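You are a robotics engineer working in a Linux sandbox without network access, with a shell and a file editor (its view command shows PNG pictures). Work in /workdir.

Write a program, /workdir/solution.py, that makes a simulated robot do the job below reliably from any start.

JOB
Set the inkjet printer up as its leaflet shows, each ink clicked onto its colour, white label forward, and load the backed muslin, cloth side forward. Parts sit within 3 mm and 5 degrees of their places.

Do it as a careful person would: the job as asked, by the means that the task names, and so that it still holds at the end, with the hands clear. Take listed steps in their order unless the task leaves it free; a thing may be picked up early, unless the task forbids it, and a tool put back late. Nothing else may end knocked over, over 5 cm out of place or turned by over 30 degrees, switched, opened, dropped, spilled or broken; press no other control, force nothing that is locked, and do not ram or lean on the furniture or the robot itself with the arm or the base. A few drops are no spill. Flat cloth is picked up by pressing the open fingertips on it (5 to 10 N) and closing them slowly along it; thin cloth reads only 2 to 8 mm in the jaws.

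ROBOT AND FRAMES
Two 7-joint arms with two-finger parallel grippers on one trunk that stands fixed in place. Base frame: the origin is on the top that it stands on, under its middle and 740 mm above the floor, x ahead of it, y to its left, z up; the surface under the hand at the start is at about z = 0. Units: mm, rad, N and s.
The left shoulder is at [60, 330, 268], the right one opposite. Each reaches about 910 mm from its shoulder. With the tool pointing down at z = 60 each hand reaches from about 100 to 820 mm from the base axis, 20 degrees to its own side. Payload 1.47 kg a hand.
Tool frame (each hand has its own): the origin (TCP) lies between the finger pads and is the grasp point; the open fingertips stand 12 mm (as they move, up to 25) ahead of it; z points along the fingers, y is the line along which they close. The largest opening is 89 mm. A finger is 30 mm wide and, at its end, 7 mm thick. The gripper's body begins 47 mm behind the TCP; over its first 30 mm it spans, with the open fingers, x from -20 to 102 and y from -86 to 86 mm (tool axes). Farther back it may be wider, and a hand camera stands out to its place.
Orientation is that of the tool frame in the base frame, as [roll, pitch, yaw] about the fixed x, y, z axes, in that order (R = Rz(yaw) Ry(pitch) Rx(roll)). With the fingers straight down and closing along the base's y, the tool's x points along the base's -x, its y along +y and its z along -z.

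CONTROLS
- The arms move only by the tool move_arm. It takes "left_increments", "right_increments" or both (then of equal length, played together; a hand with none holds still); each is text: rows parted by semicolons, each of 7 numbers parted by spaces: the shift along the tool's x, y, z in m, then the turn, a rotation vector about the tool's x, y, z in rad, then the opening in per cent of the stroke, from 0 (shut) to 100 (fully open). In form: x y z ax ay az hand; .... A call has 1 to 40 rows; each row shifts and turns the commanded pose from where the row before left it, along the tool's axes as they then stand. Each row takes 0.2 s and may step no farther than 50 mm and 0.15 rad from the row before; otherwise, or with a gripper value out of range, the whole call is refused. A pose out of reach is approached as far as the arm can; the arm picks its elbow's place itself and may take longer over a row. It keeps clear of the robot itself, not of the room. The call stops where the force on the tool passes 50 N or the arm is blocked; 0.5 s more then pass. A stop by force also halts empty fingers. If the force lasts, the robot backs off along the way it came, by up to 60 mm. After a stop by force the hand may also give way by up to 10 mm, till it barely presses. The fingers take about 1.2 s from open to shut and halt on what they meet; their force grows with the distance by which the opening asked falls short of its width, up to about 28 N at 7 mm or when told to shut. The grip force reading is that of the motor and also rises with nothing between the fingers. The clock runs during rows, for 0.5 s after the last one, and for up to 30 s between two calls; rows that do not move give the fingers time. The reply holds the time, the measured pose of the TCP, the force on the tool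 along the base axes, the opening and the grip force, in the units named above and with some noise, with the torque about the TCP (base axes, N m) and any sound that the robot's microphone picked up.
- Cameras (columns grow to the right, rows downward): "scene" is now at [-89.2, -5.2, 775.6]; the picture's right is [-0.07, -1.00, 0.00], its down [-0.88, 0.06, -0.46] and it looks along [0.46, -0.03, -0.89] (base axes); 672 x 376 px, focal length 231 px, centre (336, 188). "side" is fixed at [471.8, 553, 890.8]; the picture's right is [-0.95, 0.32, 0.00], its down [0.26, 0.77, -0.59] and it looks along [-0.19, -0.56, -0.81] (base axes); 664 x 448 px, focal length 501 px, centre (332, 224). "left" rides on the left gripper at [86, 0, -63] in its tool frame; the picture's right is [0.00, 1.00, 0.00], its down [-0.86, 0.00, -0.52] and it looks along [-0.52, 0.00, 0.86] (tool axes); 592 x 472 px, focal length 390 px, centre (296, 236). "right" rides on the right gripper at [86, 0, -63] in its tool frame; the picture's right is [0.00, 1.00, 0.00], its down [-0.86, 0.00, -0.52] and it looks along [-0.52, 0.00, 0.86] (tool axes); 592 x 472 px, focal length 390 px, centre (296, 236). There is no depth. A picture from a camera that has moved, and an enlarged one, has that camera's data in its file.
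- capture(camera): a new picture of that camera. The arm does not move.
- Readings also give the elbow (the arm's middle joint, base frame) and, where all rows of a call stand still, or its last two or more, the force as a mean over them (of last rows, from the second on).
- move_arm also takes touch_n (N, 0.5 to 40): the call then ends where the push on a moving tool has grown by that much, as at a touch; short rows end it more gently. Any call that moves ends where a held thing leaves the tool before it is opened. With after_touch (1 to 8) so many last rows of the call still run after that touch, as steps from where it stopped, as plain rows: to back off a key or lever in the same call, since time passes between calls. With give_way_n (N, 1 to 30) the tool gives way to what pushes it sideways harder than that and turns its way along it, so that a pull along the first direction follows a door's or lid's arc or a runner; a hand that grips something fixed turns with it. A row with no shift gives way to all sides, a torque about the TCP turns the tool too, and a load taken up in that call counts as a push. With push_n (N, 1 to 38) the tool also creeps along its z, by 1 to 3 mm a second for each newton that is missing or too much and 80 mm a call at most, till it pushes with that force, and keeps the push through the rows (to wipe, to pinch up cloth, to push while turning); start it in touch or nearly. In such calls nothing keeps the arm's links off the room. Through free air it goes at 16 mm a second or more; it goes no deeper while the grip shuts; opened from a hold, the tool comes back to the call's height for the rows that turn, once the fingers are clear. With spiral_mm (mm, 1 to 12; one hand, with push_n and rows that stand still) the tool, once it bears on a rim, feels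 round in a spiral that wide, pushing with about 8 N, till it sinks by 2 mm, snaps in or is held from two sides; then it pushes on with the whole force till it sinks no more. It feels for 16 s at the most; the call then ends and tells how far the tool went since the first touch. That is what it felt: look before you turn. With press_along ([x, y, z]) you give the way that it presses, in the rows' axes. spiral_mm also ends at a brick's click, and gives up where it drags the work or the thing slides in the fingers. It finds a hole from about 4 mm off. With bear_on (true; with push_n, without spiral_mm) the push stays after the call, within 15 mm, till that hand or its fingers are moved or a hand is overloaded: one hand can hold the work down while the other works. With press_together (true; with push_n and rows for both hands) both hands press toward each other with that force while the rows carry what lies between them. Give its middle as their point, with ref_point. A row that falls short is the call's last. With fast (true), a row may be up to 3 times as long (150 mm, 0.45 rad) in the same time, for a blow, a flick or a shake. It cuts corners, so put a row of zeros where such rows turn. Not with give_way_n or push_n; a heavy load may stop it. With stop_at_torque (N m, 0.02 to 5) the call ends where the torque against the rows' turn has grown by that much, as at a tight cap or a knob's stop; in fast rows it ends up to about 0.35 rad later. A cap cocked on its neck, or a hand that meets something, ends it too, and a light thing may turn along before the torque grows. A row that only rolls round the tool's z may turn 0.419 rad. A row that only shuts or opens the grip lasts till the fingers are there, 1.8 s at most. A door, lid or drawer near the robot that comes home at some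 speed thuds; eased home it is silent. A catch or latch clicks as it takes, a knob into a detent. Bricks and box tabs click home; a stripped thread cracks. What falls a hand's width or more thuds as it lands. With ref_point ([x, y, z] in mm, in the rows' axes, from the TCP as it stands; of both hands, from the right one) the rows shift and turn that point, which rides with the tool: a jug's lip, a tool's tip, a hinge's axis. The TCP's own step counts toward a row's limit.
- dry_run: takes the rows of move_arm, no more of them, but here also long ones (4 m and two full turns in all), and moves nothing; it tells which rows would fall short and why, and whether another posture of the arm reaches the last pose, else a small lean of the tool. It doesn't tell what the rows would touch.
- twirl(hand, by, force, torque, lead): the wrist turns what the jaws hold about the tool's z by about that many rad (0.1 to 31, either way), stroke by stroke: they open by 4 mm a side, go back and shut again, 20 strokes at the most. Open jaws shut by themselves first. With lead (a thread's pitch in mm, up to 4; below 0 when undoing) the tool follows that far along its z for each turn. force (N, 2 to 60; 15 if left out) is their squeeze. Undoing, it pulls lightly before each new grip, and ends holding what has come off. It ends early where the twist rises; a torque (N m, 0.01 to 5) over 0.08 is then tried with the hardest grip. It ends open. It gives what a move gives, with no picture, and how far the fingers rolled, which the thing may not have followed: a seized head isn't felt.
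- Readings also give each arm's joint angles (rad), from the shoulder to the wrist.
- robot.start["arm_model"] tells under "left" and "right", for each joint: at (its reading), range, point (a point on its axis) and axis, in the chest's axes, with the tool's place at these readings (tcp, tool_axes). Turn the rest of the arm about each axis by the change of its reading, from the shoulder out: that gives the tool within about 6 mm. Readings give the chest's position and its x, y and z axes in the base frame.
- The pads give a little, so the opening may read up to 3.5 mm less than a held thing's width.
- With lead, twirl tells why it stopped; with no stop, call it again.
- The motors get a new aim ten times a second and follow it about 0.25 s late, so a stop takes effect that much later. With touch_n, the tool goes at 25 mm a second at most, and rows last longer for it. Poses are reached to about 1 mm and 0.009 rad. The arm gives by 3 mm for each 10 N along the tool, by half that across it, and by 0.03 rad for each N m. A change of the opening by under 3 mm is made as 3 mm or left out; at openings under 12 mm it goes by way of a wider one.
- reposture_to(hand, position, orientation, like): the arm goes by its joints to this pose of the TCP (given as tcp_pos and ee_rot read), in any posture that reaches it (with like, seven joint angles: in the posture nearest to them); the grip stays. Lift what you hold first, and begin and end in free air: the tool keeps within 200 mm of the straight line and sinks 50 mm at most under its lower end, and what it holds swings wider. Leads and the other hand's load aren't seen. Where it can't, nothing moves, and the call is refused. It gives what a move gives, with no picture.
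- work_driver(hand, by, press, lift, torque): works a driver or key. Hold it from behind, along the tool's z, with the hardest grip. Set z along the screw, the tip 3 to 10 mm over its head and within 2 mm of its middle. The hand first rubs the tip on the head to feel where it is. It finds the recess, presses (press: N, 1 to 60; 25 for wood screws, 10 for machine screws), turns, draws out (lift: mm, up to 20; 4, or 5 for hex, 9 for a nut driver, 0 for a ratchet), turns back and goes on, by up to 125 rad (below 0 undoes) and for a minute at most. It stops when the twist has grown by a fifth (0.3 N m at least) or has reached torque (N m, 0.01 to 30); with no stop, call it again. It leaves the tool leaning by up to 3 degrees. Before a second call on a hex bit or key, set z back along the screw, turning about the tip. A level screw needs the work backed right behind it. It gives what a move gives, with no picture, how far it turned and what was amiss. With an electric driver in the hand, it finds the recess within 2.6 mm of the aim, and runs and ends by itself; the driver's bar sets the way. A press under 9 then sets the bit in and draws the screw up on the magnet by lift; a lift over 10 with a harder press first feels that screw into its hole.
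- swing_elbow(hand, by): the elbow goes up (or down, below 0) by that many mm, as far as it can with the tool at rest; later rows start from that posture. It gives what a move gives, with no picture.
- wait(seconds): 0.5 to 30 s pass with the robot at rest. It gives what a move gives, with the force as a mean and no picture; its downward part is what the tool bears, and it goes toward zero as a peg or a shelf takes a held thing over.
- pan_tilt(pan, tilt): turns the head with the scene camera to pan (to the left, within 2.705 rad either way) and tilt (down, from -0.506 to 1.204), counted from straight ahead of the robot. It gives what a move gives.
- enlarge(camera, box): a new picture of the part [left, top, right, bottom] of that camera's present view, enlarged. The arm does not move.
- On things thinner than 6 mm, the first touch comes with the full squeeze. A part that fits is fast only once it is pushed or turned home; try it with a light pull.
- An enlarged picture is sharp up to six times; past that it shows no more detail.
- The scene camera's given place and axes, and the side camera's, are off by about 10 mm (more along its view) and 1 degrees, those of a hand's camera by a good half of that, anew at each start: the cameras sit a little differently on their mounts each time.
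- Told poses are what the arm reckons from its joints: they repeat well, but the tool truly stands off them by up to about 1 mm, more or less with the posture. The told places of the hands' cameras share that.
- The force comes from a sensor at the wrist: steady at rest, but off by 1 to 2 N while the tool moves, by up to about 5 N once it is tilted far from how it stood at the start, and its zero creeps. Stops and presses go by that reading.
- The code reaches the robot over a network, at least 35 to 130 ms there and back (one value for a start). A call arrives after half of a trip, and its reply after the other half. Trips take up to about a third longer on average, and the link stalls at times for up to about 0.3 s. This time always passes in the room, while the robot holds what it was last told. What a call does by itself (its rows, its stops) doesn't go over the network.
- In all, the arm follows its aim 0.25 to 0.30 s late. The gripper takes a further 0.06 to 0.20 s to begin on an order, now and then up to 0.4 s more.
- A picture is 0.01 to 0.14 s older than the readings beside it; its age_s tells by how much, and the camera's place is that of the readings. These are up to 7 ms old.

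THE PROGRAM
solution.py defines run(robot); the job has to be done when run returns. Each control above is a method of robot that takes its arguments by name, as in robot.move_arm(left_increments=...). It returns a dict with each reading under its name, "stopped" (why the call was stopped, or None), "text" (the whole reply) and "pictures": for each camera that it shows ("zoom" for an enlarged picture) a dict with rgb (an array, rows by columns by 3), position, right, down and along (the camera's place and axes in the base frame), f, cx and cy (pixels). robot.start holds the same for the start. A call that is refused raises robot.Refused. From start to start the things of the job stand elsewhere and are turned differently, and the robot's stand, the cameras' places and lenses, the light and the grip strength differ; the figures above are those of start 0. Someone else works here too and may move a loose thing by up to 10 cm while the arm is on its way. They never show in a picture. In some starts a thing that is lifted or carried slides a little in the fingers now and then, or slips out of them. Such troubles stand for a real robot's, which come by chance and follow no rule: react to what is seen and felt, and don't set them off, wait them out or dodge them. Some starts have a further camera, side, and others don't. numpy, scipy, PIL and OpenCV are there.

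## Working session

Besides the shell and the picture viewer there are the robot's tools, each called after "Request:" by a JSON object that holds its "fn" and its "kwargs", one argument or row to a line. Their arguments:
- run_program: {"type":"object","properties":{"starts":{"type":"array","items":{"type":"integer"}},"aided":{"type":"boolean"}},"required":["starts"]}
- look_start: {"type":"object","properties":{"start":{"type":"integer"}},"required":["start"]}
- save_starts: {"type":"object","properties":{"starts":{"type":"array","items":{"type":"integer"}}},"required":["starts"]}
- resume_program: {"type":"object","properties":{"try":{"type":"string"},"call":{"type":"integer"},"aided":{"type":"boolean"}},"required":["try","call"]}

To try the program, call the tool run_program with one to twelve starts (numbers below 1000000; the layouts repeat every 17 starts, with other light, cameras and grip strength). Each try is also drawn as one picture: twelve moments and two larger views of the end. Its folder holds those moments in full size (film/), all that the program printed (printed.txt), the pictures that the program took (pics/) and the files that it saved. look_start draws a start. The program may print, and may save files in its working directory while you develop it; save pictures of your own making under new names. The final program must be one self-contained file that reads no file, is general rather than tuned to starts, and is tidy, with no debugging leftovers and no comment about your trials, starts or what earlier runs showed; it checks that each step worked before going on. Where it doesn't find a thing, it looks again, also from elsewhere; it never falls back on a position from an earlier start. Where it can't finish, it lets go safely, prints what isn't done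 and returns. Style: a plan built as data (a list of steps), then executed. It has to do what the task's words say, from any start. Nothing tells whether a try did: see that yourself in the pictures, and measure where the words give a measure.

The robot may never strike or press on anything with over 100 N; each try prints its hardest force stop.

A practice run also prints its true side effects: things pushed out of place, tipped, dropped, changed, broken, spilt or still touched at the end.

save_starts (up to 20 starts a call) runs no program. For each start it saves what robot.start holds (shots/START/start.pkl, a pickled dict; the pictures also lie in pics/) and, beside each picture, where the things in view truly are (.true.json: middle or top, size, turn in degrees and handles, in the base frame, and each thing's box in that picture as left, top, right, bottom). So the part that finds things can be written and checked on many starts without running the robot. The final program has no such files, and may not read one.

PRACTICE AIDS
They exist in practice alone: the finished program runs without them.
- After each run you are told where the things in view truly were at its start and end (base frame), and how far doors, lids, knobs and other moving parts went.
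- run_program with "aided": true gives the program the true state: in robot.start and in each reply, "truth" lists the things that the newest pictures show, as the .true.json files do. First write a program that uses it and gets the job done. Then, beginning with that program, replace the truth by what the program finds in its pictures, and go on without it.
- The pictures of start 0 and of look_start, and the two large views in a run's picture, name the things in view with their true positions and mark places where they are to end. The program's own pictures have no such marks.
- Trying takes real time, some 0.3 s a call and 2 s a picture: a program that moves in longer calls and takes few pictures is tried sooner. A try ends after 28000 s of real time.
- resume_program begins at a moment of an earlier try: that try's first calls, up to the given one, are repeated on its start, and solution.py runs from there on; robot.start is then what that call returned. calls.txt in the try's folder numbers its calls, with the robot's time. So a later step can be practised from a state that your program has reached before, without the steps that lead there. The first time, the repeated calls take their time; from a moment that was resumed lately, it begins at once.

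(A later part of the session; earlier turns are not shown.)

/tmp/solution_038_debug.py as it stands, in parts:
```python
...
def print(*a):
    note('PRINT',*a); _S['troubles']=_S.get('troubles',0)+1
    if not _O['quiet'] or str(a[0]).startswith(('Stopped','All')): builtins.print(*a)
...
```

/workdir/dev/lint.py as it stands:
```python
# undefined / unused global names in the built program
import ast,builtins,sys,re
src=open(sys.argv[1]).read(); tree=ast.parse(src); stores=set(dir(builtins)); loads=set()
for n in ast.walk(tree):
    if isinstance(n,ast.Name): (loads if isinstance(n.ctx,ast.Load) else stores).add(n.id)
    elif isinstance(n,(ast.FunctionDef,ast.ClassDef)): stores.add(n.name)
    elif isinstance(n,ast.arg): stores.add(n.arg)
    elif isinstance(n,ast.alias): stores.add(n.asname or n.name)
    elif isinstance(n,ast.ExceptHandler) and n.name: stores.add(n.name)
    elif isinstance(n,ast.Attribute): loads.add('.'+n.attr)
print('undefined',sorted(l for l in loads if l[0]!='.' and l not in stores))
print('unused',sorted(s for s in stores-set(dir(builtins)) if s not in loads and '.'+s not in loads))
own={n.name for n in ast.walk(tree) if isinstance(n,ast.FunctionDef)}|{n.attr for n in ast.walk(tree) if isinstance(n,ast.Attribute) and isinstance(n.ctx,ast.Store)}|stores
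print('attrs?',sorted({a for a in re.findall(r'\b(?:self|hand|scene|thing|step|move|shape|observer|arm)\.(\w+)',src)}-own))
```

```bash
cd /workdir && echo "dict(cpu=1500,troubles=25)" > dev/opts.txt && cp /tmp/solution_tidy3.py solution.py && python3 dev/lint.py solution.py && python3 -B -c "import solution; print(len(solution.PLAN), 'steps', callable(solution.run))"; grep -nE "\bopen\(|pickle|truth|note\(|imwrite|/workdir" solution.py; grep -n "^import\|^from" solution.py | tr '\n' ';'; echo
python3 - <<'E'
import numpy as np, glob
from PIL import Image, ImageDraw
D={92:[(311,148,-174),(314,126,66),(236,177,56),(342,187,48),(309,165,100),(319,65,121),(318,82,124)],
94:[(322,155,11),(318,177,66),(399,134,56),(294,113,48),(325,138,100),(305,237,121),(309,219,124)],
95:[(267,31,165),(262,10,66),(207,84,56),(310,58,48),(272,47,100),(247,-50,121),(251,-33,124)],
96:[(225,28,-93),(247,26,66),(185,-42,56),(191,65,48),(208,29,100),(309,23,121),(291,24,124)],
97:[(292,-23,-93),(314,-25,66),(253,-94,56),(257,13,48),(275,-22,100),(376,-26,121),(358,-26,124)],
98:[(285,-74,-86),(307,-72,66),(254,-149,56),(246,-42,48),(268,-76,100),(368,-68,121),(350,-70,124)],
99:[(269,-14,159),(261,-35,66),(215,46,56),(315,7,48),(276,1,100),(239,-93,121),(245,-75,124)],
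100:[(291,-38,-92),(314,-39,66),(253,-108,56),(257,-2,48),(275,-38,100),(375,-42,121),(357,-42,124)],
101:[(341,-30,-84),(363,-27,66),(313,-105,56),(301,1,48),(325,-32,100),(425,-21,121),(406,-22,124)],
102:[(305,-24,2),(304,-2,66),None,(272,-61,48),(306,-41,100),(302,60,121),(303,43,124)],
103:[(280,166,-90),(301,166,66),(244,94,56),(243,201,48),(263,166,100),(363,166,121),(346,166,124)]}
S=[(0,22,66),(72,-36,56),(-35,-36,48),(0,-17,100.4),(0,84,121),(0,64,124)]
for k,v in D.items():
    x,y,a=v[0];a=np.radians(a);R=np.array([[np.cos(a),np.sin(a),0],[-np.sin(a),np.cos(a),0],[0,0,1]])
    print(k,' '.join('%.1f'%np.linalg.norm(R@(np.array(p)-(x,y,0))-s) if p else ' - ' for p,s in zip(v[1:],S)))
W,H=560,446; m=Image.new('RGB',(3*W,2*H))
for i,k in enumerate((96,98,102)):
    fs=sorted(glob.glob(f'runs/042_start{k}/pics/*.png'),key=lambda f:int(f.split('/')[-1].split('_')[0]))
    for j,f in enumerate((fs[-1],[f for f in fs if 'zoom' not in f][-2])):
        im=Image.open(f).convert('RGB').resize((W,H)).point(lambda v:255*(v/255)**.7); ImageDraw.Draw(im).text((4,4),f,fill='yellow'); m.paste(im,(i*W,j*H))
m.save('view/m.png')
E
```

```text
undefined []
unused ['_', '__add__', '__init__', '__post_init__', 'run']
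attrs? []
12 steps True
7:import contextlib;8:import itertools;9:import math;10:from dataclasses import dataclass, field, replace;12:import cv2;13:import numpy as np;14:from scipy.optimize import linear_sum_assignment;15:from scipy.spatial import cKDTree;16:from scipy.spatial.transform import Rotation;
92 0.7 0.8 0.5 0.5 0.9 2.4
94 0.5 0.8 0.5 0.6 1.1 1.4
95 0.7 0.5 1.3 0.8 1.7 2.3
96 0.8 0.3 0.2 0.4 0.6 2.2
97 0.8 1.2 1.2 0.4 1.4 2.1
98 0.5 0.7 0.8 0.9 0.8 1.2
99 0.5 0.7 0.4 1.3 0.6 1.6
100 1.0 0.9 0.8 1.2 1.1 2.7
101 0.7 0.5 0.5 1.0 0.5 1.9
102 0.2  -  0.7 0.6 0.1 3.0
103 1.0 0.0 1.0 0.4 1.0 2.0
```

View /workdir/view/m.png

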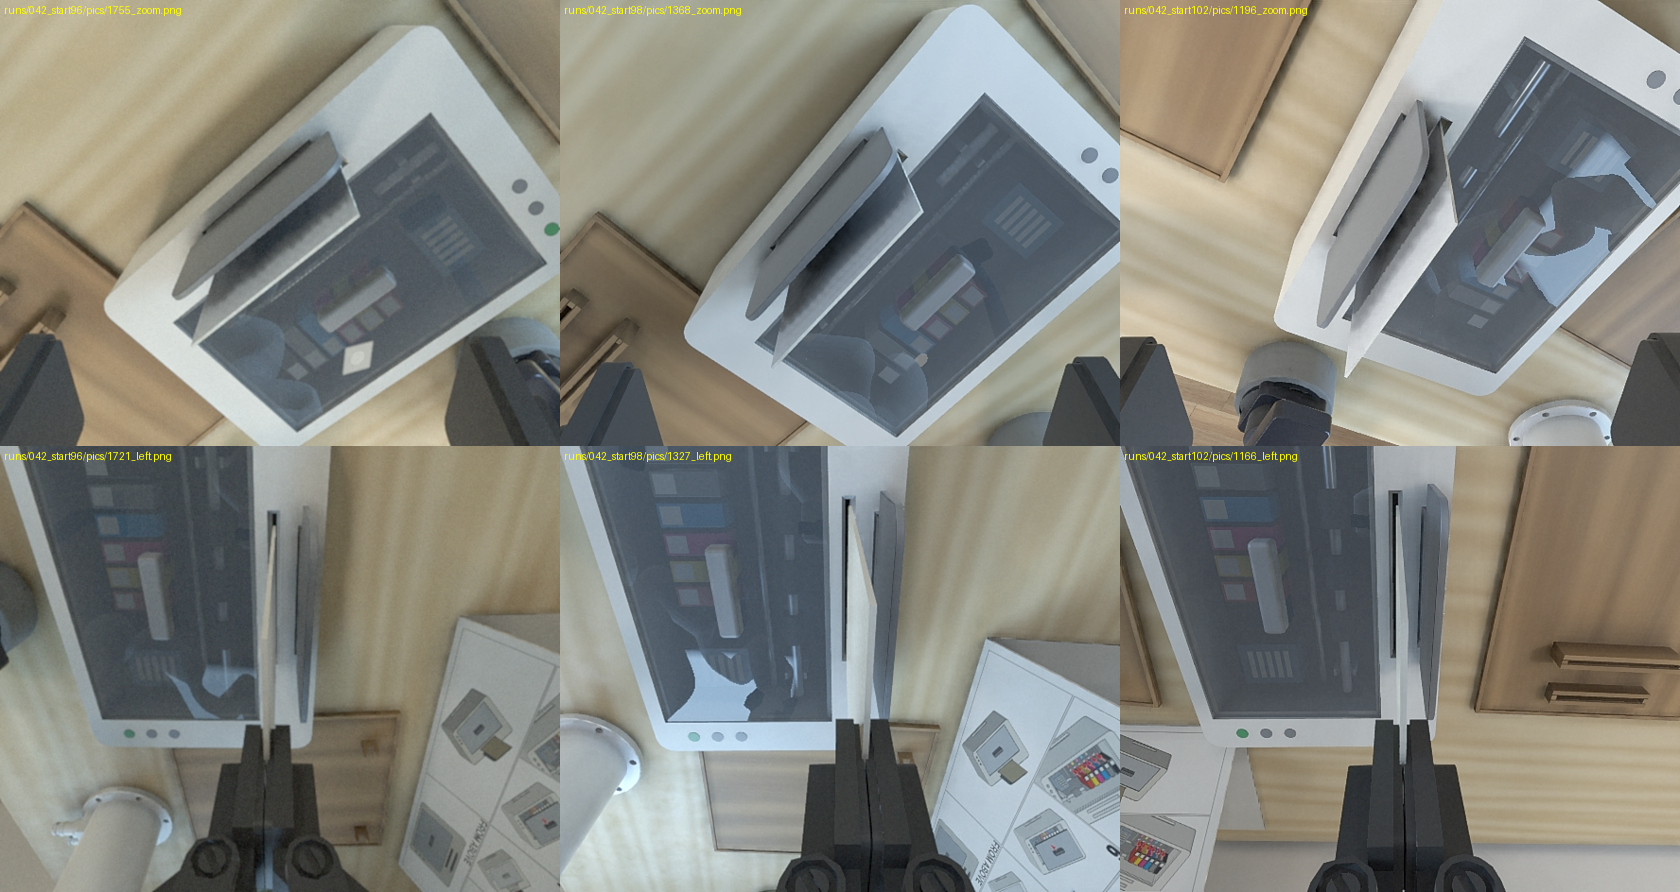

